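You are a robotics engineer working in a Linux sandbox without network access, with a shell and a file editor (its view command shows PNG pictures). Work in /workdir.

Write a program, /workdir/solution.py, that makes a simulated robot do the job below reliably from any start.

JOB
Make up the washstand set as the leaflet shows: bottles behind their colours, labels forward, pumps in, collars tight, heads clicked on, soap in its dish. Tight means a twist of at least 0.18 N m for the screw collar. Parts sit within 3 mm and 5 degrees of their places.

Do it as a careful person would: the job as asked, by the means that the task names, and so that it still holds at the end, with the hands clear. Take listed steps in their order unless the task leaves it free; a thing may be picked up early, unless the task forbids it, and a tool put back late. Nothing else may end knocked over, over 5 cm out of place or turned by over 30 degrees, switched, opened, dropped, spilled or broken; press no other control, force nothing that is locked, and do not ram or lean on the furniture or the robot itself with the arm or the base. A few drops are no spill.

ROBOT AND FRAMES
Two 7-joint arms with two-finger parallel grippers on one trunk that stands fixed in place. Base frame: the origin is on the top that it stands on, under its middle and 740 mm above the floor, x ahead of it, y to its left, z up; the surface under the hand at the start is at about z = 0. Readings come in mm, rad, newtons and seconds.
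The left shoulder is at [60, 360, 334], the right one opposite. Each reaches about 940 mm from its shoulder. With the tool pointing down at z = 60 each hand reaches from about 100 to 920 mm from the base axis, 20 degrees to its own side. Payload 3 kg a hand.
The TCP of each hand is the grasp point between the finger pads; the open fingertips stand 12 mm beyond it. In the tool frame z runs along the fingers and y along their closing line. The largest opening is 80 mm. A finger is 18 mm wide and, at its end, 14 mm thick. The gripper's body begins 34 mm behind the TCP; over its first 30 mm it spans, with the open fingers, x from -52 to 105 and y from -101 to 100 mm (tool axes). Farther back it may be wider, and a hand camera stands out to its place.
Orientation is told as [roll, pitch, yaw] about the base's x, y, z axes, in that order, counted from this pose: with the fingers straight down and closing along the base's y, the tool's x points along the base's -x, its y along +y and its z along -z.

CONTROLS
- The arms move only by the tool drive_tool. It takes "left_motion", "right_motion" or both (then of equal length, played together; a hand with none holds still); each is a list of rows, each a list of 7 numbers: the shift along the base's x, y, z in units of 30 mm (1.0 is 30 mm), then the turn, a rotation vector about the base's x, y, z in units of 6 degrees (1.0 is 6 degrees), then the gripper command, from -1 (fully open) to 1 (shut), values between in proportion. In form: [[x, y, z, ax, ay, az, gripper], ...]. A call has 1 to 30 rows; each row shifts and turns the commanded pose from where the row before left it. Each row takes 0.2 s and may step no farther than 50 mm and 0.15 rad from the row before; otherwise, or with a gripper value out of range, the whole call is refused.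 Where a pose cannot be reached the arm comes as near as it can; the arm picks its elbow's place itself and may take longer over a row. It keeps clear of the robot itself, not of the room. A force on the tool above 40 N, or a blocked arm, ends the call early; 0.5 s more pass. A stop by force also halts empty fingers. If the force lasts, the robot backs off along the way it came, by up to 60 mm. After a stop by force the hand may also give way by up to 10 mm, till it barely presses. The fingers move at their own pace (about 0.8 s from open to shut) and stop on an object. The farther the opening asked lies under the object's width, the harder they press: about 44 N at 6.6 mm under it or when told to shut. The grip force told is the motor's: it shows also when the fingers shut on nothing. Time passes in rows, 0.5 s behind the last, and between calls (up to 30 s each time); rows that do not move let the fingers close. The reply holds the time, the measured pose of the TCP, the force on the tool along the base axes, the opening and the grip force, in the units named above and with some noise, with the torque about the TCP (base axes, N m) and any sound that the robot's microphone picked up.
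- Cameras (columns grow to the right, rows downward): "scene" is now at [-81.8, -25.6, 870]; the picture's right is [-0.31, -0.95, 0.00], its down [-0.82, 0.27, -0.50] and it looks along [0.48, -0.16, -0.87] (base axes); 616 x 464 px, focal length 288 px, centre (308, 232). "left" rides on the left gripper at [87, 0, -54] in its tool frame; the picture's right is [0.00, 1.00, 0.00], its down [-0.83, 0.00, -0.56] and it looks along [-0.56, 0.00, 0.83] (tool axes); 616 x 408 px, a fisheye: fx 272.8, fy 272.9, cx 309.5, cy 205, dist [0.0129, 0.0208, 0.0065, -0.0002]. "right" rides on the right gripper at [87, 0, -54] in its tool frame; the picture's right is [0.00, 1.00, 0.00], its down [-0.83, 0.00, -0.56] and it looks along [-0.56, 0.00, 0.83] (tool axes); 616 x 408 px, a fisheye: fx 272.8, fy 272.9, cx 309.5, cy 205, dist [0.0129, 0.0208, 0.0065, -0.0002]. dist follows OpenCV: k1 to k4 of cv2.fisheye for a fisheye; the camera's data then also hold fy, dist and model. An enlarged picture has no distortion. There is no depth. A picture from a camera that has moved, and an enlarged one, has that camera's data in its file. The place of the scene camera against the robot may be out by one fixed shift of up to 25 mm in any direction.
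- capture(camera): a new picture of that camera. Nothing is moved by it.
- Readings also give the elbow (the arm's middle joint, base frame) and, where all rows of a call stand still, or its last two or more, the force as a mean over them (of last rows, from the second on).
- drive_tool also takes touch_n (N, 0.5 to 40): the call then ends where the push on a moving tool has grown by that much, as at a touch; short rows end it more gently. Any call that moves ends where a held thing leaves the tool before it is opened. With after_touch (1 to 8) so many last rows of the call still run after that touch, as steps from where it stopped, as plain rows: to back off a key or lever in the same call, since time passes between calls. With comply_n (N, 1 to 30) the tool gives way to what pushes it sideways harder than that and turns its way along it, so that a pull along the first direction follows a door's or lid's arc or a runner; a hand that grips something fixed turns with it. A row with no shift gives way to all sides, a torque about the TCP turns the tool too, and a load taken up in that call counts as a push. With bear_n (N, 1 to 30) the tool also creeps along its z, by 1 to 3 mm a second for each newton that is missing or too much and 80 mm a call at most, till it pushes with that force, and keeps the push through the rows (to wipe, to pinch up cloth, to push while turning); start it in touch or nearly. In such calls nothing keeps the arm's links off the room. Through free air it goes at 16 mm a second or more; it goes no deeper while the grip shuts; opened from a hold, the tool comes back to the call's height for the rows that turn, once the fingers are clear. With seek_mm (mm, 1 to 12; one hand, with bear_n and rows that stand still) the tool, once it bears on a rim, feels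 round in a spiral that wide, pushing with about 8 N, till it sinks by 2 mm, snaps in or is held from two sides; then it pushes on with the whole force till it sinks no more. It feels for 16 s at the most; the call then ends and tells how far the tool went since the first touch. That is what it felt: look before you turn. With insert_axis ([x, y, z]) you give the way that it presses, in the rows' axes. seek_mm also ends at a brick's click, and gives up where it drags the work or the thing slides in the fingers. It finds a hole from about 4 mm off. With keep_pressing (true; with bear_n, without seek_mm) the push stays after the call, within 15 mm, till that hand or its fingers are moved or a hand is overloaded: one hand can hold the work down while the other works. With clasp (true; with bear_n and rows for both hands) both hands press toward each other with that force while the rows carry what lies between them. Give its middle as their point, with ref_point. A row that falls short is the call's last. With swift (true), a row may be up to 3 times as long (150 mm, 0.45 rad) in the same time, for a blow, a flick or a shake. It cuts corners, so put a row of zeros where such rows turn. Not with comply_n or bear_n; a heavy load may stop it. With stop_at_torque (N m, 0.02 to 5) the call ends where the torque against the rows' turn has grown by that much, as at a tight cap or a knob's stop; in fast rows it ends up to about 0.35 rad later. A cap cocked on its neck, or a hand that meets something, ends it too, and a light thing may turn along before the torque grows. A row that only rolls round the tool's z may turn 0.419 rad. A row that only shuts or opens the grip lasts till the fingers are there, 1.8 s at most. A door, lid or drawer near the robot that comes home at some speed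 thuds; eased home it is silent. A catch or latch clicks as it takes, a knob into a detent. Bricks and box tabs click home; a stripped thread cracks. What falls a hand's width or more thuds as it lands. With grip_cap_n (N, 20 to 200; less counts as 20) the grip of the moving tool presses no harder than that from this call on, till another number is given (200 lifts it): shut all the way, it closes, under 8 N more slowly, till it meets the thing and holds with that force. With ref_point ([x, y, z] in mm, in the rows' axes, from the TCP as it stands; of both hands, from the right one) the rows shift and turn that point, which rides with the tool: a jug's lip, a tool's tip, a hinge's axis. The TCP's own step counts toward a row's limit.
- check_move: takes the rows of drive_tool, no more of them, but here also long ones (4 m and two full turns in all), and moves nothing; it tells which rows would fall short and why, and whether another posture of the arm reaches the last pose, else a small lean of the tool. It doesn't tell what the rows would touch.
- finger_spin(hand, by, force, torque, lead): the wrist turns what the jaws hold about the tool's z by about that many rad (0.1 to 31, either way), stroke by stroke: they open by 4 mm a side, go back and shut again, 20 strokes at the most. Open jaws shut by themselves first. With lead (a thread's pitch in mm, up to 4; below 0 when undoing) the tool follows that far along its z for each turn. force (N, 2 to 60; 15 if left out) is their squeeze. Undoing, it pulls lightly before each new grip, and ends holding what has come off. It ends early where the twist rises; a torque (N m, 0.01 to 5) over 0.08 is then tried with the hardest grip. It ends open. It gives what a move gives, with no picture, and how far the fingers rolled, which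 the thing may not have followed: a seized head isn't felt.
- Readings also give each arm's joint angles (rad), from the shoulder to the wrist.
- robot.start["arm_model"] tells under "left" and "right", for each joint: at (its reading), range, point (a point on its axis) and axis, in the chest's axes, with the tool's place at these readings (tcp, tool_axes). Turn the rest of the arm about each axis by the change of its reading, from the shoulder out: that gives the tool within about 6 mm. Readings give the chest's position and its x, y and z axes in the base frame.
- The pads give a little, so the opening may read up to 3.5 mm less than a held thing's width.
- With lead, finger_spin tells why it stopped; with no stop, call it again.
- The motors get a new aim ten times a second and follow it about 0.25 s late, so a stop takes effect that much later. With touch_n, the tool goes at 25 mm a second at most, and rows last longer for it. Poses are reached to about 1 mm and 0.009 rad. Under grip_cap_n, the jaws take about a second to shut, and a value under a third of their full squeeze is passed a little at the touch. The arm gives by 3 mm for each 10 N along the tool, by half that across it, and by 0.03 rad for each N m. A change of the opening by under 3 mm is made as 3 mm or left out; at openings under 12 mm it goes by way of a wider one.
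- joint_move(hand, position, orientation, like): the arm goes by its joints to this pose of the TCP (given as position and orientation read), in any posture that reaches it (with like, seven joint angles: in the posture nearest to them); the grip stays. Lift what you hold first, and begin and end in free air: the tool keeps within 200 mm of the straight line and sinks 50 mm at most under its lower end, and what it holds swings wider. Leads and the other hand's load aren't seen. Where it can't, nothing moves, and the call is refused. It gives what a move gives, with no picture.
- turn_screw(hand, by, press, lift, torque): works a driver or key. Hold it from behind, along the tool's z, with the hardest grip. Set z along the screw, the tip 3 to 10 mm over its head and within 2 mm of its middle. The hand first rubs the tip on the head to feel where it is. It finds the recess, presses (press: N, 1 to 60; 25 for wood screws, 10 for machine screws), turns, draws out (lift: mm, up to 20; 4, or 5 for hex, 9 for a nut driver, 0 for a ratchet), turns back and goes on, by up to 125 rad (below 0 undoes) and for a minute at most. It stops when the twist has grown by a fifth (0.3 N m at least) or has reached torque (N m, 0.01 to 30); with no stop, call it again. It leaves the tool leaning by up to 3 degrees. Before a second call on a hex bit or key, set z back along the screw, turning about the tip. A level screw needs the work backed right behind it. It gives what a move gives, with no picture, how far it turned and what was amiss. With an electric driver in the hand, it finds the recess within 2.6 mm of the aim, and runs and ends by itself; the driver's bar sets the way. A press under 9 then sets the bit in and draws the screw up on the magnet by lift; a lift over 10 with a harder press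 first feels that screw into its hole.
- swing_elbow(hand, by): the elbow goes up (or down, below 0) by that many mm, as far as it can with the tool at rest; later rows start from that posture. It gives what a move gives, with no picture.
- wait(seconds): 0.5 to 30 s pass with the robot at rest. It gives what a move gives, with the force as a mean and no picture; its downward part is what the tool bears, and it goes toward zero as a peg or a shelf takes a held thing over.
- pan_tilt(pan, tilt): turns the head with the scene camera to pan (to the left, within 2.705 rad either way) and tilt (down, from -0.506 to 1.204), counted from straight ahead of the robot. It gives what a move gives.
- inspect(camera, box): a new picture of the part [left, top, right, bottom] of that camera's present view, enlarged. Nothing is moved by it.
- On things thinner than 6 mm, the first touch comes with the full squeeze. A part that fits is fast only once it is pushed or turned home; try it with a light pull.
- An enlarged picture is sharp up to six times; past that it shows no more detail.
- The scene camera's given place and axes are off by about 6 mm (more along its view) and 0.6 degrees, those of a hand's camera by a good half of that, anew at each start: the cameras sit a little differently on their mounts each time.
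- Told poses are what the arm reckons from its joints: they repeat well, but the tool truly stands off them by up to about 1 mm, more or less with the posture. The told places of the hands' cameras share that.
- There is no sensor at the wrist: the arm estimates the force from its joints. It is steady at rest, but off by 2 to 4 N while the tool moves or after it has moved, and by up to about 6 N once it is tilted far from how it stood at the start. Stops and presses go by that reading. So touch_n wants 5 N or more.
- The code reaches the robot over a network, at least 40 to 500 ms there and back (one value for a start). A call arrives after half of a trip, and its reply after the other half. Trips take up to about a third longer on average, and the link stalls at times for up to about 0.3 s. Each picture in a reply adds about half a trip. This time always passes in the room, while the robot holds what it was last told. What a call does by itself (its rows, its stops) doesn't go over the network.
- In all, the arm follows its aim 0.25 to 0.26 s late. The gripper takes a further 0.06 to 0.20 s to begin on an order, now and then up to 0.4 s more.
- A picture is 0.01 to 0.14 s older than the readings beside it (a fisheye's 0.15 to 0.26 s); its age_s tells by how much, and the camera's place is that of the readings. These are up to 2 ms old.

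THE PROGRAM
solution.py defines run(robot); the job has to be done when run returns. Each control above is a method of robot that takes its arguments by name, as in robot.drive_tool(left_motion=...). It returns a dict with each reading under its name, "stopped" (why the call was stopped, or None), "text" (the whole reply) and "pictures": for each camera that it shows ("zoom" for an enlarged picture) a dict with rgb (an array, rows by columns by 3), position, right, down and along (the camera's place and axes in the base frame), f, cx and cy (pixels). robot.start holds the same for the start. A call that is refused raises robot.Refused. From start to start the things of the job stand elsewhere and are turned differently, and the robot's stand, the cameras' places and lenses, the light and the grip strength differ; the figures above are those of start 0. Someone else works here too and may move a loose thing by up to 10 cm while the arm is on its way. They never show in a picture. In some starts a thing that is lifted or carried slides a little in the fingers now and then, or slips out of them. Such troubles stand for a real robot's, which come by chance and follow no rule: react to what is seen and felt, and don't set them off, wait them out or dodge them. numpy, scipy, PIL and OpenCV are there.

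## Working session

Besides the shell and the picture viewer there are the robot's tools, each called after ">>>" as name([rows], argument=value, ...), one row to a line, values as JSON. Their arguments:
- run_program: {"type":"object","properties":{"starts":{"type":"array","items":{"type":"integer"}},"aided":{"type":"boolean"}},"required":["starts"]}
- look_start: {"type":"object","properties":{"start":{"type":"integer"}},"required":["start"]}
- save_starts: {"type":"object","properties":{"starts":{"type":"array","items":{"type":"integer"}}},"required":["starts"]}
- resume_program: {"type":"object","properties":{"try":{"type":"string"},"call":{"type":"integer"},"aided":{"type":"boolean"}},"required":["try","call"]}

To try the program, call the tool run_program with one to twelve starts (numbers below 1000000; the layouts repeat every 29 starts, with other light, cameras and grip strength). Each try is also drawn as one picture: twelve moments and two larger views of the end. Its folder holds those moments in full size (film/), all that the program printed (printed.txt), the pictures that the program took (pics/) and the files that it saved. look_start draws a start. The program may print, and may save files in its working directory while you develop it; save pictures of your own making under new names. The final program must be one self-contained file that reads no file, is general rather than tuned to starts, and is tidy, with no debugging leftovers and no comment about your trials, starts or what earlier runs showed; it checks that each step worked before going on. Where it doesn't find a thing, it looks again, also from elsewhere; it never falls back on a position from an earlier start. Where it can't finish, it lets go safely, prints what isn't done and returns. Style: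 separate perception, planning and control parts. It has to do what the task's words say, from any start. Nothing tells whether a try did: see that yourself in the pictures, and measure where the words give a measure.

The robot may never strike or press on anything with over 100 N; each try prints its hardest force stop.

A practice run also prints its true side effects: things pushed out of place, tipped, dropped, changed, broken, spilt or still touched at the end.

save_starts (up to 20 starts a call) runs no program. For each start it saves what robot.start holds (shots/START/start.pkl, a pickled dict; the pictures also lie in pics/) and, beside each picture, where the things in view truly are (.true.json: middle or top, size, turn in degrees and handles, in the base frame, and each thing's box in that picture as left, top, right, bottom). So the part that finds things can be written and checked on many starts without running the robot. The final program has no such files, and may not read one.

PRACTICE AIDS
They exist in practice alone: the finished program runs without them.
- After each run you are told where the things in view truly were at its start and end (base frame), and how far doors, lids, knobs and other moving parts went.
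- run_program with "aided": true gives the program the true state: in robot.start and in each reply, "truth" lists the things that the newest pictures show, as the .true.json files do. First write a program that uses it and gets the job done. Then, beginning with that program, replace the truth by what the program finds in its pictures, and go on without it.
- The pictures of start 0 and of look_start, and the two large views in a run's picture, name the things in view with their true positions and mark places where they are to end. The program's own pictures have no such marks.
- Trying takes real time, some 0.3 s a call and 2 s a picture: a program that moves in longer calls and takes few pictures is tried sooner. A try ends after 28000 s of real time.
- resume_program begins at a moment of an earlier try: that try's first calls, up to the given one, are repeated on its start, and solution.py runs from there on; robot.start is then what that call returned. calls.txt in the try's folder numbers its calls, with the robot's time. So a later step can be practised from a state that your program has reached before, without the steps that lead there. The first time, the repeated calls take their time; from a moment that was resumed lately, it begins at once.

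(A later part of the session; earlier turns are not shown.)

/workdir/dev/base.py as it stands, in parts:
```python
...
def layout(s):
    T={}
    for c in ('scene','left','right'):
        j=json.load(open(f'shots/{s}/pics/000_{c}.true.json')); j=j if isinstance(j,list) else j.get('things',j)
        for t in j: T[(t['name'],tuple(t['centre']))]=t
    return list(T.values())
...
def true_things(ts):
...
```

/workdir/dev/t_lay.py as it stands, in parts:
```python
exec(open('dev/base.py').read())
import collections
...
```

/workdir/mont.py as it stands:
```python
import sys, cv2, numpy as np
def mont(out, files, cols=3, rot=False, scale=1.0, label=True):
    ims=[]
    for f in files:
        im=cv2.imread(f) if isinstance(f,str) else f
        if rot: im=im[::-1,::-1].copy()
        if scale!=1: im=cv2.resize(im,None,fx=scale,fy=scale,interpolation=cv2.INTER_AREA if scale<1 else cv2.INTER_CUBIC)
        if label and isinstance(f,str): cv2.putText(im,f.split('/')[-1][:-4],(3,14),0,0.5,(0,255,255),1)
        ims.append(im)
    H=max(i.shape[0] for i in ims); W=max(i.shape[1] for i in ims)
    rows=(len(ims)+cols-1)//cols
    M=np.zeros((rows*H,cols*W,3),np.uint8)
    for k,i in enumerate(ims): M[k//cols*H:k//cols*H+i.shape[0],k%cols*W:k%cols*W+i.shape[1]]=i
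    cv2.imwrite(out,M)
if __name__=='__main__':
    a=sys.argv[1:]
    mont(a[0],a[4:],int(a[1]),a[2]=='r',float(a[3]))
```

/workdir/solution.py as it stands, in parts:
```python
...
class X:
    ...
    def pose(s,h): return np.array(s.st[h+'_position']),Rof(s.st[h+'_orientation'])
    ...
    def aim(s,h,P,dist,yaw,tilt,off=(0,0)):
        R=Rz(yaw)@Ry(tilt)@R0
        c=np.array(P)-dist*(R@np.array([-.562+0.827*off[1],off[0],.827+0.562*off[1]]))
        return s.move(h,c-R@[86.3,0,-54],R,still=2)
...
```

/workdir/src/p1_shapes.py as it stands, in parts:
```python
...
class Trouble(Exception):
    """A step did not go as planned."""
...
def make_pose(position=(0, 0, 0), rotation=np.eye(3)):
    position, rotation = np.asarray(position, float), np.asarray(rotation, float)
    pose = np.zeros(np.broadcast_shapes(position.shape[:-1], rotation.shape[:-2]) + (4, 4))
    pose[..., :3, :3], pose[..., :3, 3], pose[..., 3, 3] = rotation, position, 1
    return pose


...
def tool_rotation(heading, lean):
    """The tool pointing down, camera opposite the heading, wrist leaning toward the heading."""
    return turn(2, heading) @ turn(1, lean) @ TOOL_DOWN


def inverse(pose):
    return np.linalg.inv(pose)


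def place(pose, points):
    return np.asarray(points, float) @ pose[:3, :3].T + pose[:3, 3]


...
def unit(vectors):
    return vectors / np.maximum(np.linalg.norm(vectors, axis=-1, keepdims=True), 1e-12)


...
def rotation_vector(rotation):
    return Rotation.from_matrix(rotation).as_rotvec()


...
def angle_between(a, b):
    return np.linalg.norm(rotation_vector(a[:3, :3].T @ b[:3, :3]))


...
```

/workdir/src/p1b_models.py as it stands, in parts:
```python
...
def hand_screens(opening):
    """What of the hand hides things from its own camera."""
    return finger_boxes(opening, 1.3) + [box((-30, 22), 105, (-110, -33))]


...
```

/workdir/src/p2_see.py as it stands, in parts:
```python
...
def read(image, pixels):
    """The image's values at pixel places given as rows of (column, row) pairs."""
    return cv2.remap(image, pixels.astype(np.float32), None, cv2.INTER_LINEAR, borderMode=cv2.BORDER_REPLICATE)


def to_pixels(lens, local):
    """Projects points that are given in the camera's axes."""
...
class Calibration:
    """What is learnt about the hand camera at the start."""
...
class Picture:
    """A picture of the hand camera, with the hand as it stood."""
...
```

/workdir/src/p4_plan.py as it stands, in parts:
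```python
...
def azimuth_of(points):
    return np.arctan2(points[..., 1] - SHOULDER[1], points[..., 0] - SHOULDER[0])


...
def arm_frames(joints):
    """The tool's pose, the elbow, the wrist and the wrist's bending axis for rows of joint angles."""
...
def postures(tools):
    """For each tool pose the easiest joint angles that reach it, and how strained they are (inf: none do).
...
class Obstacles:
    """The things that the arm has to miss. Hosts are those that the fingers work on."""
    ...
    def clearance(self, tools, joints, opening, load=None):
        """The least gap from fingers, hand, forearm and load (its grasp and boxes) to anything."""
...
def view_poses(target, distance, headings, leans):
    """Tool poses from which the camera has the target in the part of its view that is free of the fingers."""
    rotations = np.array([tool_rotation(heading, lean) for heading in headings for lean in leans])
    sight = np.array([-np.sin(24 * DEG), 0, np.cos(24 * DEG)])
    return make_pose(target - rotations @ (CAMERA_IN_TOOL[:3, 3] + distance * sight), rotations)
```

View /workdir/tmp/a.png

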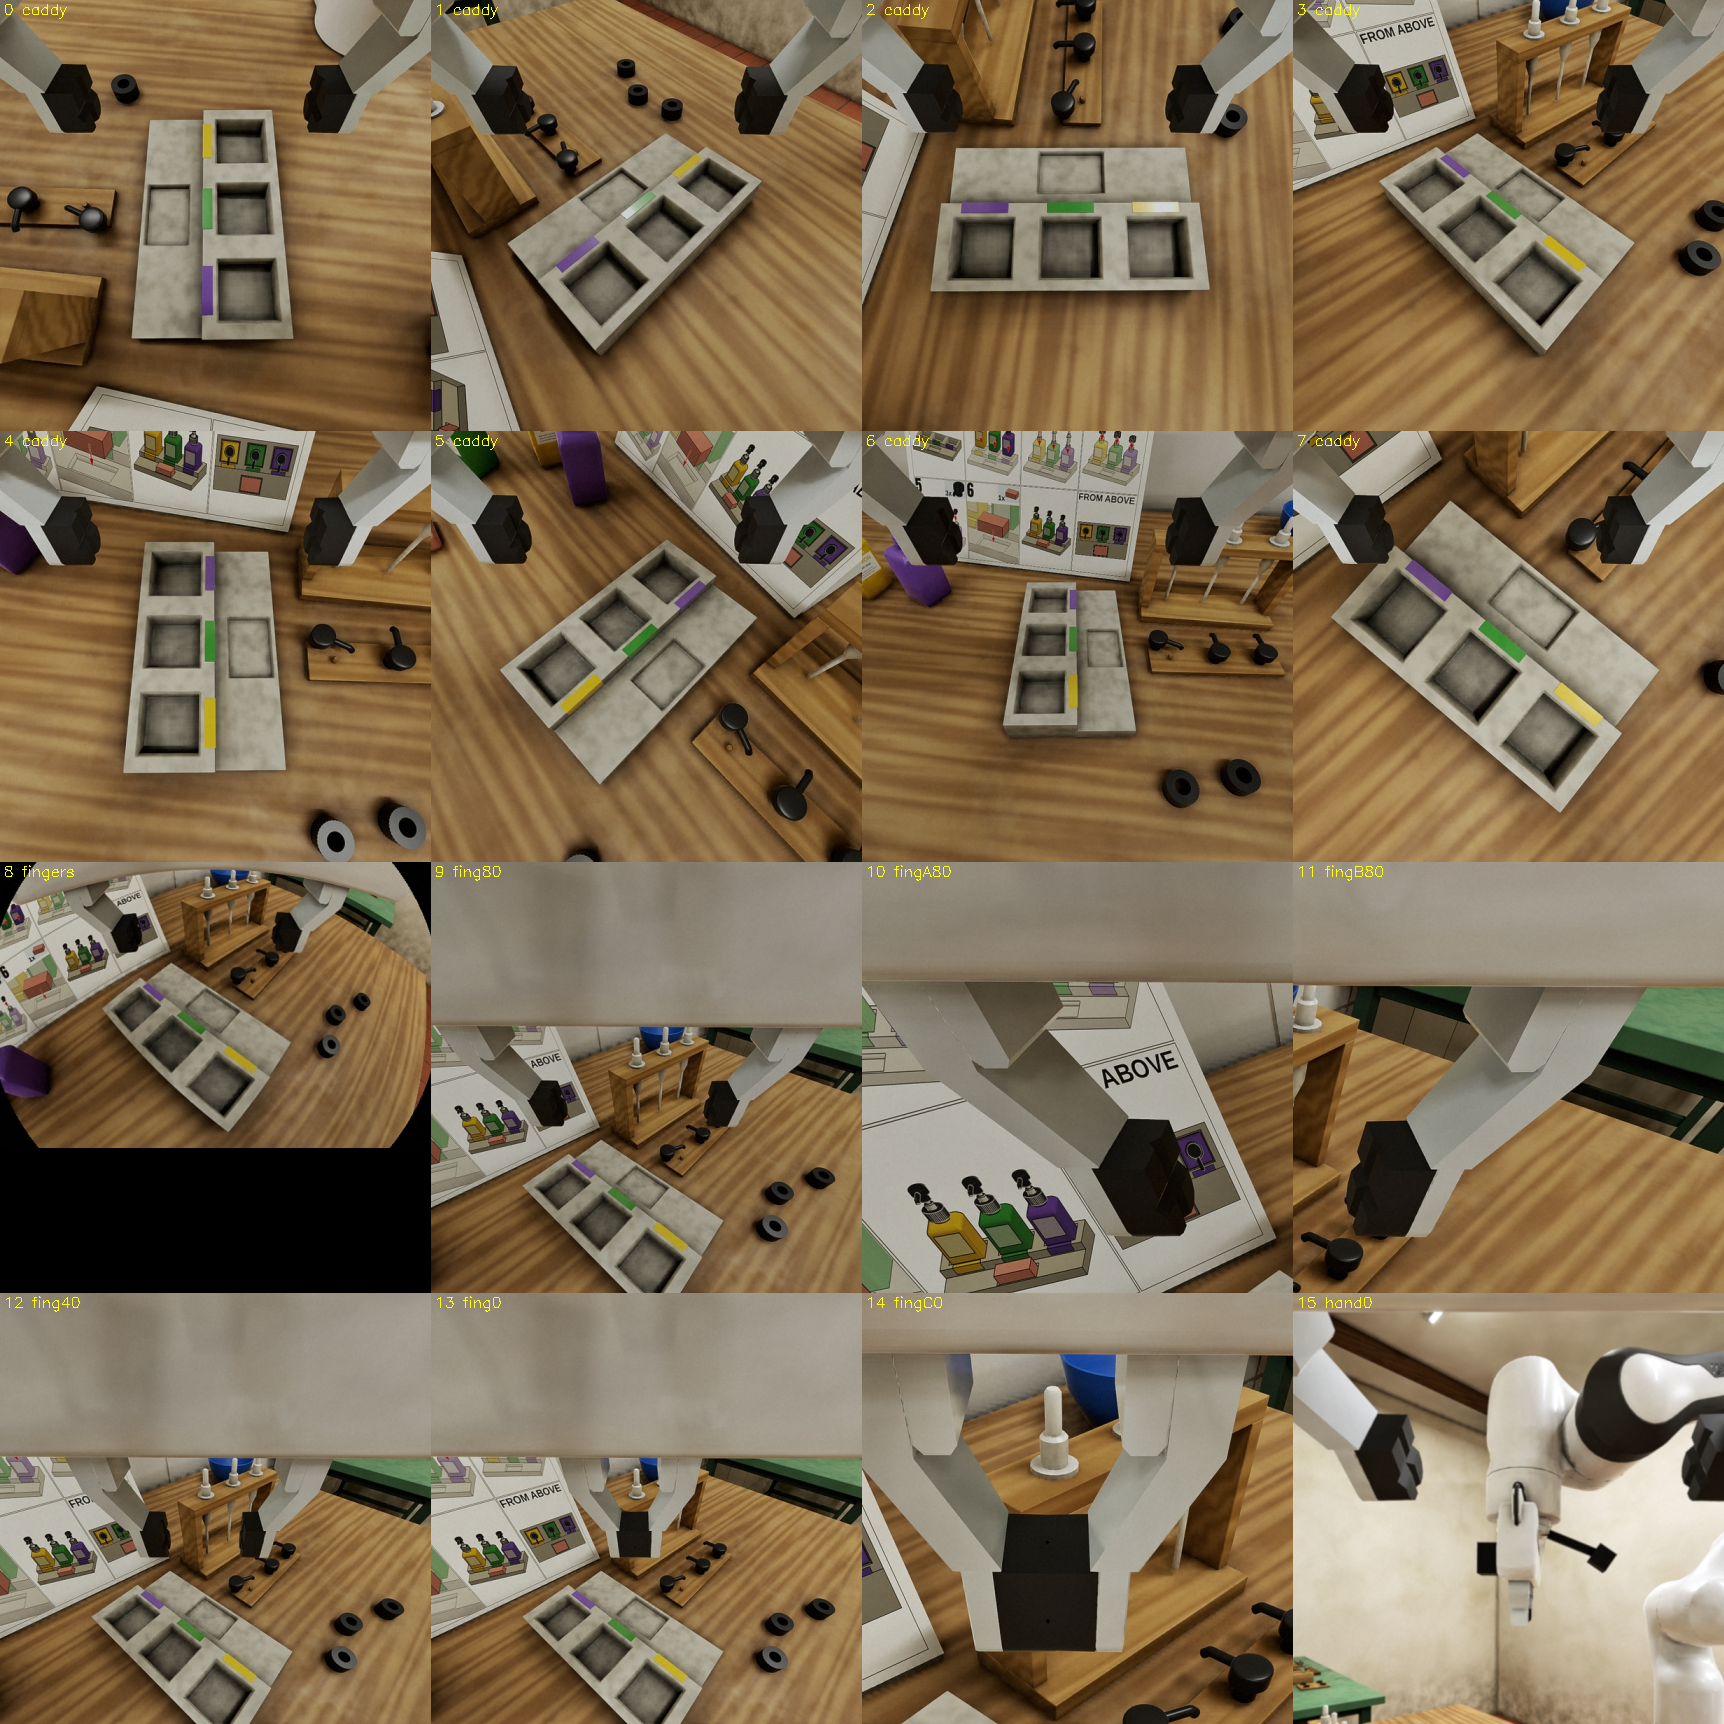

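```bash
cd /workdir; tail -16 runs/007_start0/printed.txt | cut -c1-200; cat dev/x2.py | head -24; python3 - <<'E'
import pickle
st=pickle.load(open('/workdir/shots/3/start.pkl','rb'))
print(list(st)); print(st['text']); print({k:{a:b for a,b in v.items() if a!='rgb'} for k,v in st['pictures'].items()})
L=pickle.load(open(f'/workdir/runs/008_start0/log.pkl','rb')); print({k:v for k,v in L[-1]['st'].items() if k!='truth'}); print(L[-1]['st']['truth'])
E
```

```text
jm right [404.4, -250.5, 229.9] [-0.1, -0.1, 30.0] F [1.1, -0.5, -0.3] T [-0.05, 0.18, 0.05] w 41.7 0.0 t 545.5 []
[0.105, -0.426, 0.22, 2.791, 0.129, 0.77, -0.312]
[ 1.3 -1.3  3.2] [ 0.2 -0.  -0.3] [ 0.2 -0.  -0.3]
[ 0.1 -0.3  0.1] [0.3 0.3 0.7] [0.3 0.3 0.6]
[13.   9.5 -3.5] [ 0.6 -0.4  0.3] [ 0.4 -0.4  0.3]
[-0.8 -0.4  0. ] [ 0.   0.2 -0. ] [0.1 0.2 0.1]
[-23.3  -2.2  -6.2] [ 0.4 -0.2  0.2] [ 0.6 -0.4  0.2]
[-0.4 -0.3 -0.1] [0.4 0.1 0.2] [ 0.5 -0.1  0.2]
[ 4.1 10.4 -0.6] [-0.   0.4  0.5] [-0.1  0.1  0.5]
[ 0.8 -0.4  0.1] [0.1 0.2 0.3] [0.1 0.2 0.4]
[ 9.   0.9 -3.7] [ 0.2  0.  -0.1] [ 0.   0.2 -0. ]
[-0.6 -0.3  0.1] [ 0.3 -0.5 -0.1] [ 0.3 -0.5 -0.1]
[-10.1  -2.1  -0.8] [-0.1 -0.5  0.4] [ 0.1 -0.4  0.4]
[0.3 0.1 0.1] [-0.2 -0.5  0.3] [-0.2 -0.5  0.3]
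[-6.5 -1.3  3.9] [ 0.6 -0.3  0.4] [ 0.6 -0.3  0.3]
[ 0.9 -0.8  0.5] [-0.1 -0.3  0.2] [-0.1 -0.3  0.2]
def run(robot):
    x=X(robot)
    try: go(x,robot)
    finally: x.save()
def go(x,robot):
    print(type(robot.start['truth']), str(robot.start['truth'])[:600])
    x.move('left',[528,-30,420]); x.move('left',[350,300,450])
    x.move('right',[430,-250,300],R0)
    C=[432,-274,20]
    for yaw,tilt,d in [(-130,15,290),(-85,0,300),(-40,20,270),(5,0,300),(50,15,290),(95,10,300),(50,-5,380),(0,30,240)]:
        x.aim('right',C,d,yaw,tilt) if abs(yaw-np.degrees(x.st['right_orientation'][2]))<170 else None
        x.zoom('right',C,330,'caddy',1.0)
    # fingers
    x.move('right',[400,-300,200],R0,still=2)
    x.cap('right','fingers')
    for w in (80,40,0):
        x.grip('right',w,3)
        p,R=x.pose('right')
        x.box('right',[100,200,516,408],f'fing{w}')
        if w==80:
            x.zoom('right',p+R@[0,48,-8],150,f'fingA{w}',1.0); x.zoom('right',p+R@[0,-48,-8],150,f'fingB{w}',1.0)
        if w==0: x.zoom('right',p+R@[0,0,-8],170,f'fingC{w}',1.0)
    x.grip('right',80)
    # hand shape from the scene camera and the other hand
['stopped', 'text', 't', 'left_position', 'left_orientation', 'left_force', 'left_torque', 'left_grip_width', 'left_grip_force', 'left_joint angles', 'left_elbow', 'right_position', 'right_orientation', 'right_force', 'right_torque', 'right_grip_width', 'right_grip_force', 'right_joint angles', 'right_elbow', 'chest position', 'chest axes', 'head pan, tilt', 'pictures', 'arm_model']
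t: 0.0
left_position: [526.4, -12.4, 272.7]
left_orientation: [0.0, 0.0, 0.0]
left_force: [0.0, 0.0, 0.0]
left_torque: [0.0, 0.0, 0.0]
left_grip_width: 80.0
left_grip_force: 0.1
left_joint angles: [0.606, 0.204, 0.072, 1.962, -0.017, 0.976, 0.686]
left_elbow: [174.9, 273.0, 626.9]
right_position: [333.5, -510.0, 301.2]
right_orientation: [0.002, 0.0, -0.001]
right_force: [0.0, 0.0, 0.0]
right_torque: [0.0, 0.0, 0.0]
right_grip_width: 80.0
right_grip_force: 0.2
right_joint angles: [-0.124, -0.784, -0.37, 2.808, -0.288, 1.1, -0.258]
right_elbow: [-110.8, -368.9, 612.0]
chest position: [-0.1, 0.1, 333.9]
chest axes: [[1.0, 0.0, 0.0], [0.0, 1.0, 0.0], [0.0, 0.0, 1.0]]
head pan, tilt: [-0.288, 1.089]
{'scene': {'position': array([-85. , -22.2, 866.5]), 'right': array([-0.2845, -0.9587,  0.    ]), 'down': array([-0.8494,  0.2521, -0.4636]), 'along': array([ 0.4445, -0.1319, -0.886 ]), 'f': 249.7, 'cx': 308.0, 'cy': 232.0, 'age_s': 0.034}, 'right': {'position': array([ 247.7, -510.2,  355.1]), 'right': array([0.0012, 1.    , 0.0019]), 'down': array([ 0.8274, -0.002 ,  0.5616]), 'along': array([ 0.5616,  0.0009, -0.8274]), 'f': 272.8, 'cx': 309.5, 'cy': 205.0, 'fy': 272.9, 'dist': array([ 0.0129,  0.0208,  0.0065, -0.0002]), 'model': 'fisheye', 'age_s': 0.21}, 'left': {'position': array([440.2, -13.2, 326.2]), 'right': array([-5.e-04,  1.e+00, -4.e-04]), 'down': array([8.274e-01, 6.000e-04, 5.616e-01]), 'along': array([ 0.5616, -0.    , -0.8274]), 'f': 272.8, 'cx': 309.5, 'cy': 205.0, 'fy': 272.9, 'dist': array([ 0.0129,  0.0208,  0.0065, -0.0002]), 'model': 'fisheye', 'age_s': 0.193}}
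{'stopped': None, 'text': '1.79 times; it has an f, cx and cy of its own', 't': 787.9, 'left_position': [330.0, 134.6, 700.1], 'left_orientation': [0.0, 0.002, 0.0], 'left_force': [-0.4, -0.4, 0.7], 'left_mean force': [-0.36, -0.34, 0.56], 'left_torque': [0.01, -0.19, -0.03], 'left_grip_width': 80.0, 'left_grip_force': 0.1, 'left_joint angles': [0.581, -0.38, 0.072, 1.475, 0.031, 2.047, 0.661], 'left_elbow': [23.0, 377.0, 657.9], 'right_position': [114.8, -129.8, 119.9], 'right_orientation': [0.0, 0.351, 0.646], 'right_force': [-1.2, -1.0, -1.0], 'right_mean force': [-1.56, -1.28, -0.45], 'right_torque': [0.04, -0.18, 0.02], 'right_grip_width': 62.0, 'right_grip_force': 17.8, 'right_joint angles': [0.476, -0.443, 0.916, 2.997, 0.742, 0.894, 0.035], 'right_elbow': [-50.1, -343.1, 640.9], "right joints allow a turn about the tool's z of": [2.269, -4.014], 'chest position': [0.1, -0.1, 334.0], 'chest axes': [[1.0, -0.0001, 0.0], [0.0001, 1.0, 0.0], [0.0, 0.0, 1.0]], 'head pan, tilt': [-0.316, 1.045], 'taken': '', '2.93 times; it has an f, cx and cy of its own': '', '2.92 times; it has an f, cx and cy of its own': '', '2.90 times; it has an f, cx and cy of its own': '', '2.88 times; it has an f, cx and cy of its own': '', '2.87 times; it has an f, cx and cy of its own': '', '2.86 times; it has an f, cx and cy of its own': '', '3.81 times; it has an f, cx and cy of its own': '', '2.94 times; it has an f, cx and cy of its own': '', '3.14 times; it has an f, cx and cy of its own': '', 'stopped in row 8 (right hand)': "the force on the tool changed by as much as was asked; the commanded pose now lies on the row's line, as far along as the tool got", '3.00 times; it has an f, cx and cy of its own': '', '2.99 times; it has an f, cx and cy of its own': '', '2.98 times; it has an f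, cx and cy of its own': '', '3.27 times; it has an f, cx and cy of its own': '', '3.89 times; it has an f, cx and cy of its own': '', '3.19 times; it has an f, cx and cy of its own': '', 'stopped in row 9 (right hand)': "the force on the tool changed by as much as was asked; the commanded pose now lies on the row's line, as far along as the tool got", '3.01 times; it has an f, cx and cy of its own': '', '3.35 times; it has an f, cx and cy of its own': '', 'stopped in row 14 (right hand)': "the force on the tool changed by as much as was asked; the commanded pose now lies on the row's line, as far along as the tool got", '3.20 times; it has an f, cx and cy of its own': '', '3.34 times; it has an f, cx and cy of its own': '', '2.73 times; it has an f, cx and cy of its own': '', '1.79 times; it has an f, cx and cy of its own': ''}
[{'name': 'cement caddy', 'centre': [432.0, -274.0, 18.0], 'size': [244.0, 146.0, 36.0], 'yaw': 50.0, 'tilt': 0, 'foot_top_z': [0.0, 36.0]}, {'name': 'yellow pump bottle', 'centre': [354.0, -313.0, 69.0], 'size': [52.0, 52.0, 113.0], 'yaw': 49.0, 'tilt': 0, 'foot_top_z': [12.0, 125.0]}, {'name': 'pump insert', 'centre': [459.0, -190.0, 89.0], 'size': [24.0, 24.0, 139.0], 'yaw': 137.0, 'tilt': 0, 'foot_top_z': [20.0, 159.0]}, {'name': 'green pump bottle', 'centre': [453.0, -281.0, 58.0], 'size': [52.0, 52.0, 113.0], 'yaw': 50.0, 'tilt': 121, 'foot_top_z': [7.0, 109.0]}, {'name': 'pump insert', 'centre': [467.0, -292.0, 47.0], 'size': [24.0, 24.0, 139.0], 'yaw': -131.0, 'tilt': 121, 'foot_top_z': [1.0, 94.0]}, {'name': 'purple pump bottle', 'centre': [458.0, -190.0, 69.0], 'size': [52.0, 52.0, 113.0], 'yaw': 50.0, 'tilt': 0, 'foot_top_z': [12.0, 125.0]}, {'name': 'pump insert', 'centre': [355.0, -313.0, 89.0], 'size': [24.0, 24.0, 139.0], 'yaw': -121.0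, 'tilt': 0, 'foot_top_z': [20.0, 159.0]}, {'name': 'pink soap cake', 'centre': [114.0, -130.0, 113.0], 'size': [62.0, 40.0, 24.0], 'yaw': 127.0, 'tilt': 0, 'foot_top_z': [101.0, 125.0]}, {'name': 'screw collar', 'centre': [458.0, -190.0, 121.0], 'size': [32.0, 32.0, 18.0], 'yaw': 172.0, 'tilt': 0, 'foot_top_z': [112.0, 130.0]}, {'name': 'pump head', 'centre': [364.0, -321.0, 163.0], 'size': [26.0, 49.0, 24.0], 'yaw': 50.0, 'tilt': 1, 'foot_top_z': [151.0, 175.0]}, {'name': 'screw collar', 'centre': [488.0, -310.0, 31.0], 'size': [32.0, 32.0, 18.0], 'yaw': -126.0, 'tilt': 121, 'foot_top_z': [11.0, 52.0]}, {'name': 'pump head', 'centre': [321.0, -138.0, 12.0], 'size': [26.0, 49.0, 24.0], 'yaw': 136.0, 'tilt': 180, 'foot_top_z': [0.0, 24.0]}, {'name': 'screw collar', 'centre': [354.0, -313.0, 121.0], 'size': [32.0, 32.0, 18.0], 'yaw': -144.0, 'tilt': 0, 'foot_top_z': [112.0, 130.0]}, {'name': 'pump head', 'centre': [468.0, -198.0, 163.0], 'size': [26.0, 49.0, 24.0], 'yaw': 51.0, 'tilt': 1, 'foot_top_z': [150.0, 175.0]}]
```

```bash
cd /workdir; cat > src/p5_control.py <<'E'


# ======================================================================================
# Control
# ======================================================================================

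LEFT_SHOULDER = SHOULDER * (1, -1, 1)


def told_pose(reading, hand):
    rotation = Rotation.from_euler('xyz', reading[hand + '_orientation']).as_matrix() @ TOOL_DOWN
    return make_pose(reading[hand + '_position'], rotation)


def rows_between(start, goal, step, opening):
    """drive_tool's rows for a straight move in steps of at most so many mm."""
    shift = goal[:3, 3] - start[:3, 3]
    twist = rotation_vector(goal[:3, :3] @ start[:3, :3].T)
    count = int(max(1, np.ceil(np.linalg.norm(shift) / step), np.ceil(np.linalg.norm(twist) / 0.13)))
    grip = np.clip(1 - opening / 40, -1, 1)
    return [[float(value) for value in (*shift / count / 30, *twist / count / (6 * DEG), grip)]] * count


def park_left_arm(robot):
    """Lifts the left hand straight up, then draws it in high above the work."""
    start = told_pose(robot.start, 'left')
    lifted, parked = start.copy(), start.copy()
    lifted[2, 3] = max(start[2, 3], 420)
    parked[:3, 3] = LEFT_SHOULDER + 350 * unit((start[:3, 3] - LEFT_SHOULDER) * (1, 1, 0)) + 366 * UP
    robot.drive_tool(left_motion=rows_between(start, lifted, 35, 80) + rows_between(lifted, parked, 35, 80))


class Arm:
    """Moves the right arm, takes pictures with its camera and keeps the newest readings."""

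    def __init__(self, robot, calibration):
        self.robot, self.calibration = robot, calibration
        self.reading = dict(robot.start)
        self.lens = {key: value for key, value in robot.start['pictures']['right'].items() if key != 'rgb'}
        self.aim = self.tool         # the commanded pose
        self.opening = 80.0          # the commanded opening

    @property
    def tool(self):
        return told_pose(self.reading, 'right')

    @property
    def joints(self):
        return np.array(self.reading['right_joint angles'])

    @property
    def width(self):
        return self.reading['right_grip_width']

    @property
    def force(self):
        return np.array(self.reading['right_force'])

    @property
    def twist(self):
        return self.reading['right_torque'][2]

    def call(self, control, **arguments):
        try:
            reply = getattr(self.robot, control)(**arguments)
        except self.robot.Refused as refusal:
            raise Trouble(f'{control} was refused: {refusal}') from None
        self.reading.update(reply)
        return reply

    def glide(self, goal, step=35, rest=1, **options):
        """Moves the tool in a straight line. Tells whether it got there with no stop."""
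        rows = rows_between(self.aim, goal, step, self.opening) + rows_between(goal, goal, step, self.opening) * rest
        for first in range(0, len(rows), 30):
            if self.call('drive_tool', right_motion=rows[first:first + 30], **options)['stopped']:
                start, way = self.aim[:3, 3], unit(goal[:3, 3] - self.aim[:3, 3])
                self.aim = make_pose(start + way * ((self.tool[:3, 3] - start) @ way), goal[:3, :3])
                if angle_between(self.aim, self.tool) > 1.5 * DEG:
                    self.aim = self.tool
                return False
        self.aim = goal
        return True

    def grip(self, opening, **options):
        self.opening = opening
        self.call('drive_tool', right_motion=rows_between(self.aim, self.aim, 1, opening), **options)

    def swing(self, joints, tool=None):
        """Goes by the joints to a posture, or to the one next to it that has the tool at the given pose."""
        tool = arm_frames(joints[None])[0][0] if tool is None else tool
        orientation = Rotation.from_matrix(tool[:3, :3] @ TOOL_DOWN).as_euler('xyz')
        reply = self.call('joint_move', hand='right', position=tool[:3, 3].tolist(),
                          orientation=orientation.tolist(), like=joints.tolist())
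        self.aim = tool
        if reply['stopped'] or np.linalg.norm(self.tool[:3, 3] - tool[:3, 3]) > 5:
            self.aim = self.tool
            raise Trouble(f'the arm was stopped on its way: {reply["stopped"]}')

    def follow(self, route):
        """Swings through the postures of a route, in pieces so short that the tool's path stays known."""
        for start, goal in zip(route, route[1:]):
            ends = arm_frames(np.linspace(start, goal, 3))[0][:, :3, 3]
            bulge = np.linalg.norm(ends[1] - (ends[0] + ends[2]) / 2)
            if abs(goal - start).max() > 0.004:
                for joints in np.linspace(start, goal, 2 + int(np.sqrt(bulge / 35)))[1:]:
                    self.swing(joints)

    def as_picture(self, data):
        return Picture(data, self.calibration, (self.tool, hand_screens(self.width)))

    def capture(self):
        return self.as_picture(self.call('capture', camera='right')['pictures']['right'])

    def zoom(self, points, margin):
        """An enlarged picture of the points, with so many mm around them."""
        camera = self.tool @ CAMERA_IN_TOOL @ self.calibration.mount
        local = place(inverse(camera), points)
        pixels = to_pixels(self.lens, local)
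        middle = (pixels.min(0) + pixels.max(0)) / 2
        half = np.ptp(pixels, axis=0).max() / 2 + margin * self.lens['f'] / np.linalg.norm(local, axis=1).min()
        half = np.clip(half, 40, 200)
        middle = np.clip(middle, half, np.array([616, 408]) - half)
        box_ = [int(value) for value in (*middle - half, *middle + half)]
        return self.as_picture(self.call('inspect', camera='right', box=box_)['pictures']['zoom'])
E
cat > dev/rec.py <<'E'


# ---- development recorder (not part of the final program) ----
import pickle as _pickle, time as _time, traceback as _tb
class _Recorder:
    def __init__(s, robot):
        s._r=robot; s.start=robot.start; s.Refused=robot.Refused; s.log=[('start',{},s._pack(robot.start))]; s.truth=robot.start.get('truth'); s.seen={}
    def _pack(s,r):
        r=dict(r)
        if r.get('pictures'): r['pictures']={k:{**v,'rgb':cv2.imencode('.png',v['rgb'],[cv2.IMWRITE_PNG_COMPRESSION,1])[1].tobytes()} for k,v in r['pictures'].items()}
        return r
    def __getattr__(s,name):
        def f(**k):
            try: r=getattr(s._r,name)(**k)
            except s.Refused as e:
                s.log.append((name,k,str(e))); print(f'  [{len(s.log)-1}] REFUSED',name,e); raise
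            s.log.append((name,k,s._pack(r)))
            if r.get('truth'): s.truth=r['truth']
            odd=[l for l in r['text'].split('\n') if not l.startswith(('t:','left_','right_','chest','head pan','left joints','right joints','taken')) and 'times; it has an f' not in l and 'changed by as much as was asked' not in l and l.strip()]
            if odd and name!='check_move': print(f'  [{len(s.log)-1}] {name}:',' | '.join(odd)[:400])
            return r
        return f
_REC=None
def dbg(*a): print(f'  [{len(_REC.log)-1}]' if _REC else '',*a)
_run=run
def run(robot):
    global _REC
    np.set_printoptions(precision=2,suppress=True,linewidth=200)
    _REC=_Recorder(robot); t0=_time.process_time()
    try: _run(_REC)
    except Exception: _tb.print_exc(file=__import__('sys').stdout)
    finally:
        _pickle.dump(_REC.log,open('log.pkl','wb')); print('calls',len(_REC.log)-1,'pictures',sum(l[0] in('capture','inspect') for l in _REC.log),'cpu',round(_time.process_time()-t0))
E
cat > dev/build.py <<'E'
"""build.py [final | extra files...]: joins the parts into solution.py"""
import sys,glob,re
parts=sorted(glob.glob('src/p*.py'),key=lambda f:f.split('/')[1].split('_')[0])
text=''.join(open(f).read() for f in parts)
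if sys.argv[1:]==['final']:
    text=''.join(l for l in text.splitlines(True) if not l.lstrip().startswith('dbg('))
else:
    text+=''.join('\n\n'+open(f).read() for f in sys.argv[1:])+open('dev/rec.py').read()
compile(text,'solution.py','exec'); open('solution.py','w').write(text); print(len(text.splitlines()),'lines')
E
cat > dev/y1.py <<'E'
def station(az,lean,r=330,z=380):
    return make_pose(SHOULDER*(1,1,0)+(r*np.cos(az*DEG),r*np.sin(az*DEG),z),tool_rotation(az*DEG,lean*DEG))
def run(robot):
    park_left_arm(robot)
    arm=Arm(robot,Calibration())
    arm.glide(make_pose((*arm.tool[:2,3],max(380,arm.tool[2,3])),arm.tool[:3,:3]))
    k=0
    for az in (-60,-15,30,70):
        for lean in ((22,-14) if k%2==0 else (-14,22)):
            q,s=postures(station(az,lean)[None]); arm.follow([arm.joints,q[0]]); arm.capture(); dbg(az,lean,s,arm.joints-q[0])
        k+=1
    C=[t for t in _REC.truth if 'caddy' in t['name']] or [t for t in robot.start['truth'] if 'caddy' in t['name']]
    C=np.array(C[0]['centre']); a=azimuth_of(C)
    for h,l,d in ((100,0,390),(35,25,400),(-35,0,380),(-100,15,400)):
        T=view_poses(C,d,[a+h*DEG],[l*DEG]); q,s=postures(T); dbg(h,T[0,:3,3],s,q)
        if np.isfinite(s[0]): arm.follow([arm.joints,q[0]]); arm.zoom(C[None],170)
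E
cat >> dev/base.py <<'E'
def dbg(*a): print(*a)
def load(run):
    run=glob.glob(f'runs/{int(run):03d}_*')[0] if str(run).isdigit() else run
    L=pickle.load(open(run+'/log.pkl','rb'))
    for n,k,r in L:
        if isinstance(r,dict):
            for v in (r.get('pictures') or {}).values(): v['rgb']=cv2.imdecode(np.frombuffer(v['rgb'],np.uint8),1)
    return L
def pictures_of(L,cal):
    st={}; out=[]
    for i,(n,k,r) in enumerate(L):
        if not isinstance(r,dict): continue
        st.update(r)
        if n in('capture','inspect'):
            p=Picture(list(r['pictures'].values())[0],cal,(told_pose(st,'right'),hand_screens(st['right_grip_width']))); p.truth=r.get('truth'); p.call=i; p.st=dict(st); out.append(p)
    return out
E
python3 - <<'E'
exec(open('dev/base.py').read()); exec(open('dev/y1.py').read())
for az in (-60,-15,30,70):
    for lean in (22,-14): print(az,lean,postures(station(az,lean)[None]))
for s in range(20):
    th=true_things(layout(s)); C=[t for t in th if t.name=='caddy'][0].middle; a=azimuth_of(C); o=Obstacles(th); line=[]
    for h,l,d in ((100,0,390),(35,25,400),(-35,0,380),(-100,15,400)):
        T=view_poses(C,d,[a+h*DEG],[l*DEG]); q,st=postures(T); line.append((int(T[0,2,3]),round(st[0],1),round(o.clearance(T,q,80)[0])))
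    T=np.array([station(az,lean) for az in (-60,-15,30,70) for lean in (22,-14)]); 
    print(s,str(line).replace('np.float64',''),o.clearance(T,postures(T)[0],80))
E
```

```text
-60 22 (array([[-1.05, -0.45,  0.  ,  2.36,  0.  ,  1.62, -0.  ]]), array([0.]))
-60 -14 (array([[-1.05, -0.9 , -0.  ,  2.77,  0.  ,  1.03, -0.  ]]), array([0.]))
-15 22 (array([[-0.26, -0.45, -0.  ,  2.36,  0.  ,  1.62, -0.  ]]), array([0.]))
-15 -14 (array([[-0.26, -0.9 , -0.  ,  2.77,  0.  ,  1.03, -0.  ]]), array([0.]))
30 22 (array([[ 0.52, -0.45,  0.  ,  2.36,  0.  ,  1.62, -0.  ]]), array([0.]))
30 -14 (array([[ 0.52, -0.9 ,  0.  ,  2.77,  0.  ,  1.03, -0.  ]]), array([0.]))
70 22 (array([[ 1.22, -0.45, -0.  ,  2.36,  0.  ,  1.62, -0.  ]]), array([0.]))
70 -14 (array([[ 1.22, -0.9 , -0.  ,  2.77,  0.  ,  1.03, -0.  ]]), array([0.]))
0 [(320, (0.0), 60), (332, (0.1), 60), (311, (0.0), 60), (338, (0.0), 60)] [60. 60. 60. 60. 60. 60. 60. 60.]
1 [(320, (0.0), 60), (332, (0.1), 60), (311, (0.0), 60), (338, (0.0), 60)] [60. 60. 60. 60. 60. 60. 60. 60.]
2 [(320, (0.0), 60), (332, (0.0), 60), (311, (0.0), 60), (338, (0.0), 60)] [60. 60. 60. 60. 60. 60. 60. 60.]
3 [(320, (0.0), 60), (332, (0.0), 60), (311, (0.0), 60), (338, (0.0), 60)] [60. 60. 60. 60. 60. 60. 60. 60.]
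4 [(320, (0.0), 60), (332, (0.9), 60), (311, (0.0), 60), (338, (0.1), 60)] [60. 60. 60. 60. 60. 60. 60. 60.]
5 [(320, (0.0), 60), (332, (0.0), 60), (311, (0.0), 60), (338, (0.0), 60)] [60. 60. 60. 60. 60. 60. 60. 60.]
6 [(320, (0.0), 60), (332, (0.4), 60), (311, (0.0), 60), (338, (0.1), 60)] [60. 60. 60. 60. 60. 60. 60. 60.]
7 [(320, (0.0), 60), (332, (0.0), 60), (311, (0.0), 60), (338, (0.0), 60)] [60. 60. 60. 60. 60. 60. 60. 60.]
8 [(320, (0.0), 60), (332, (0.0), 60), (311, (0.0), 60), (338, (0.0), 60)] [60. 60. 60. 60. 60. 60. 60. 60.]
9 [(320, (0.0), 60), (332, (0.8), 60), (311, (0.0), 60), (338, (0.1), 60)] [60. 60. 60. 60. 60. 60. 60. 60.]
10 [(320, (0.0), 60), (332, (0.1), 60), (311, (0.0), 60), (338, (0.1), 60)] [60. 60. 60. 60. 60. 60. 60. 60.]
11 [(320, (0.0), 60), (332, (0.4), 60), (311, (0.0), 60), (338, (0.1), 60)] [60. 60. 60. 60. 60. 60. 60. 60.]
12 [(320, (0.0), 60), (332, (0.0), 60), (311, (0.1), 60), (338, (0.0), 60)] [60. 60. 60. 60. 60. 60. 60. 60.]
13 [(320, (0.0), 60), (332, (0.0), 60), (311, (0.0), 60), (338, (0.0), 60)] [60. 60. 60. 60. 60. 60. 60. 60.]
14 [(320, (0.0), 60), (332, (0.0), 60), (311, (0.0), 60), (338, (0.0), 60)] [60. 60. 60. 60. 60. 60. 60. 60.]
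15 [(320, (0.0), 60), (332, (0.0), 60), (311, (3.8), 60), (338, (0.0), 60)] [60. 60. 60. 60. 60. 60. 60. 60.]
16 [(320, (0.0), 60), (332, (0.1), 60), (311, (0.0), 60), (338, (0.1), 60)] [60. 60. 60. 60. 60. 60. 60. 60.]
17 [(320, (0.0), 60), (332, (0.0), 60), (311, (0.0), 60), (338, (0.0), 60)] [60. 60. 60. 60. 60. 60. 60. 60.]
18 [(320, (0.0), 60), (332, (0.0), 60), (311, (0.0), 60), (338, (0.0), 60)] [60. 60. 60. 60. 60. 60. 60. 60.]
19 [(320, (0.0), 60), (332, (0.0), 60), (311, (0.0), 60), (338, (0.0), 60)] [60. 60. 60. 60. 60. 60. 60. 60.]
```

```bash
cd /workdir; python3 dev/build.py dev/y1.py
```

```text
956 lines
```

>>> run_program(starts=[0,12], aided=true)

```text
start 0: the program ran to its end; ended at 36 s after 27 calls; force stops 0; side effects: none; picture: runs/009_start0/film.png
truly, at the start (base frame, mm): cement caddy middle [432.0, -274.0, 18.0], turned 50.0 degrees; yellow pump bottle middle [255.0, 68.0, 57.0], turned 28.0 degrees; pump insert middle [614.0, -295.0, 89.0], turned -46.0 degrees; green pump bottle middle [140.0, 29.0, 57.0], turned -28.0 degrees; pump insert middle [656.0, -338.0, 89.0], turned -46.0 degrees; purple pump bottle middle [329.0, -16.0, 57.0], turned -161.0 degrees; pump insert middle [698.0, -381.0, 89.0], turned -46.0 degrees; pink soap cake middle [115.0, -130.0, 12.0], turned 127.0 degrees; screw collar middle [402.0, -482.0, 9.0], turned -61.0 degrees; pump head middle [535.0, -356.0, 20.0], turned 24.0 degrees; screw collar middle [458.0, -516.0, 9.0], turned -18.0 degrees; pump head middle [583.0, -405.0, 20.0], turned 138.0 degrees; screw collar middle [487.0, -596.0, 9.0], turned -19.0 degrees; pump head middle [629.0, -447.0, 20.0], turned 138.0 degrees; washstand set leaflet middle [560.0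, 8.0, 133.0], turned -51.0 degrees; peg board middle [575.0, -414.0, 8.0], turned -42.0 degrees
truly, at the end (base frame, mm): cement caddy middle [432.0, -274.0, 18.0], turned 50.0 degrees; yellow pump bottle middle [255.0, 68.0, 57.0], turned 28.0 degrees; pump insert middle [614.0, -295.0, 89.0], turned -46.0 degrees; green pump bottle middle [140.0, 29.0, 57.0], turned -28.0 degrees; pump insert middle [656.0, -338.0, 89.0], turned -46.0 degrees; purple pump bottle middle [329.0, -16.0, 57.0], turned -161.0 degrees; pump insert middle [698.0, -381.0, 89.0], turned -46.0 degrees; pink soap cake middle [115.0, -130.0, 12.0], turned 127.0 degrees; screw collar middle [402.0, -482.0, 9.0], turned -61.0 degrees; pump head middle [535.0, -356.0, 20.0], turned 24.0 degrees; screw collar middle [458.0, -516.0, 9.0], turned -18.0 degrees; pump head middle [583.0, -405.0, 20.0], turned 138.0 degrees; screw collar middle [487.0, -596.0, 9.0], turned -19.0 degrees; pump head middle [629.0, -447.0, 20.0], turned 138.0 degrees; pump stand middle [656.0, -338.0, 62.0], turned -46.0 degrees; peg board middle [575.0, -414.0, 8.0], turned -42.0 degrees
  [4] -60 22 [0.] [ 0.02 -0.   -0.02  0.   -0.   -0.    0.01]
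  [6] -60 -14 [0.] [ 0.02  0.   -0.02 -0.   -0.02  0.    0.02]
  [8] -15 -14 [0.] [ 0.    0.   -0.   -0.   -0.01 -0.    0.  ]
  [10] -15 22 [0.] [ 0.01  0.   -0.01 -0.   -0.    0.    0.  ]
  [12] 30 22 [0.] [-0.02  0.    0.02 -0.    0.    0.   -0.01]
  [14] 30 -14 [0.] [-0.02  0.    0.02 -0.    0.02  0.   -0.02]
  [16] 70 -14 [0.] [-0.02  0.    0.02 -0.    0.02  0.   -0.02]
  [18] 70 22 [0.] [-0.05  0.    0.04 -0.    0.01  0.   -0.02]
  [18] 100 [ 460.24 -340.48  320.38] [0.] [[ 0.05 -0.44  0.    2.55  0.    1.03 -1.92]]
  [21] 35 [ 473.81 -227.54  332.57] [0.08] [[-0.   -0.1   0.39  2.14 -0.15  1.49 -0.42]]
  [23] -35 [ 368.8  -248.49  311.25] [0.] [[ 0.35 -0.68  0.    2.76  0.    1.07  0.73]]
  [25] -100 [ 432.36 -280.92  338.65] [0.05] [[ 0.42 -0.56 -0.29  2.6   0.12  1.05  1.62]]
calls 27 pictures 12 cpu 0

start 12: the program ran to its end; ended at 37 s after 27 calls; force stops 0; side effects: none; picture: runs/009_start12/film.png
truly, at the start (base frame, mm): cement caddy middle [329.0, -250.0, 18.0], turned 73.0 degrees; yellow pump bottle middle [425.0, 106.0, 57.0], turned -9.0 degrees; pump insert middle [438.0, -499.0, 89.0], turned -90.0 degrees; green pump bottle middle [258.0, 64.0, 57.0], turned -119.0 degrees; pump insert middle [438.0, -559.0, 89.0], turned -90.0 degrees; purple pump bottle middle [350.0, -51.0, 57.0], turned 82.0 degrees; pump insert middle [438.0, -619.0, 89.0], turned -90.0 degrees; pink soap cake middle [17.0, -166.0, 12.0], turned 89.0 degrees; screw collar middle [173.0, -395.0, 9.0], turned -105.0 degrees; pump head middle [305.0, -505.0, 20.0], turned 88.0 degrees; screw collar middle [144.0, -521.0, 9.0], turned -95.0 degrees; pump head middle [302.0, -567.0, 20.0], turned 88.0 degrees; screw collar middle [62.0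, -604.0, 9.0], turned -83.0 degrees; pump head middle [300.0, -629.0, 20.0], turned 88.0 degrees; washstand set leaflet middle [599.0, -185.0, 133.0], turned -94.0 degrees; pump stand middle [438.0, -559.0, 62.0], turned -90.0 degrees
truly, at the end (base frame, mm): cement caddy middle [329.0, -250.0, 18.0], turned 73.0 degrees; yellow pump bottle middle [425.0, 106.0, 57.0], turned -9.0 degrees; pump insert middle [438.0, -499.0, 89.0], turned -90.0 degrees; green pump bottle middle [258.0, 64.0, 57.0], turned -119.0 degrees; pump insert middle [438.0, -559.0, 89.0], turned -90.0 degrees; purple pump bottle middle [350.0, -51.0, 57.0], turned 82.0 degrees; pump insert middle [438.0, -619.0, 89.0], turned -90.0 degrees; pink soap cake middle [17.0, -166.0, 12.0], turned 89.0 degrees; screw collar middle [173.0, -395.0, 9.0], turned -105.0 degrees; pump head middle [305.0, -505.0, 20.0], turned 88.0 degrees; screw collar middle [144.0, -521.0, 9.0], turned -95.0 degrees; pump head middle [302.0, -567.0, 20.0], turned 88.0 degrees; screw collar middle [62.0, -604.0, 9.0], turned -83.0 degrees; pump head middle [300.0, -629.0, 20.0], turned 88.0 degrees; washstand set leaflet middle [599.0, -185.0, 133.0], turned -94.0 degrees; pump stand middle [438.0, -559.0, 62.0], turned -90.0 degrees
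  [4] -60 22 [0.] [ 0.02 -0.   -0.02  0.   -0.   -0.01  0.01]
  [6] -60 -14 [0.] [ 0.01  0.   -0.01 -0.   -0.01  0.    0.01]
  [8] -15 -14 [0.] [ 0.01  0.   -0.   -0.   -0.01  0.    0.  ]
  [10] -15 22 [0.] [ 0.01 -0.   -0.01 -0.   -0.01 -0.    0.01]
  [12] 30 22 [0.] [-0.02  0.    0.02 -0.    0.    0.   -0.  ]
  [14] 30 -14 [0.] [-0.02 -0.    0.02  0.    0.02 -0.   -0.01]
  [16] 70 -14 [0.] [-0.02  0.    0.02 -0.    0.02  0.   -0.02]
  [18] 70 22 [0.] [-0.04  0.    0.04 -0.    0.01  0.   -0.01]
  [18] 100 [ 367.53 -311.09  320.38] [0.] [[ 0.16 -0.76 -0.    2.78  0.    1.12 -1.98]]
  [21] 35 [ 362.82 -197.43  332.57] [0.02] [[ 0.45 -0.37  0.13  2.42 -0.13  1.49 -0.4 ]]
  [23] -35 [ 262.52 -234.95  311.25] [0.07] [[ 0.81 -1.11 -0.24  2.95 -0.22  1.29  0.99]]
  [25] -100 [ 330.47 -256.77  338.65] [0.03] [[ 0.43 -0.89 -0.2   2.82  0.11  1.19  1.62]]
calls 27 pictures 12 cpu 0
```

```bash
cd /workdir; cat > dev/show.py <<'E'
"""show.py run cols scale calls...: montage of a run's pictures (a:b = range of calls)"""
import sys,glob,cv2,os; sys.path.insert(0,'.')
from mont import mont
run=sys.argv[1]; run=run if os.path.isdir(run) else 'runs/'+run
fs=sorted(glob.glob(run+'/pics/*.png'),key=lambda f:int(os.path.basename(f).split('_')[0])); num=lambda f:int(os.path.basename(f).split('_')[0]); sel=[]
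for a in sys.argv[4:]:
    lo,hi=(map(int,a.split(':')) if ':' in a else (int(a),int(a))); sel+=[f for f in fs if lo<=num(f)<=hi and num(f)>0]
mont('tmp/a.png',sel,int(sys.argv[2]),True,float(sys.argv[3]))
E
python3 dev/show.py 009_start12 3 1 1:30
```

```text
(no output)
```

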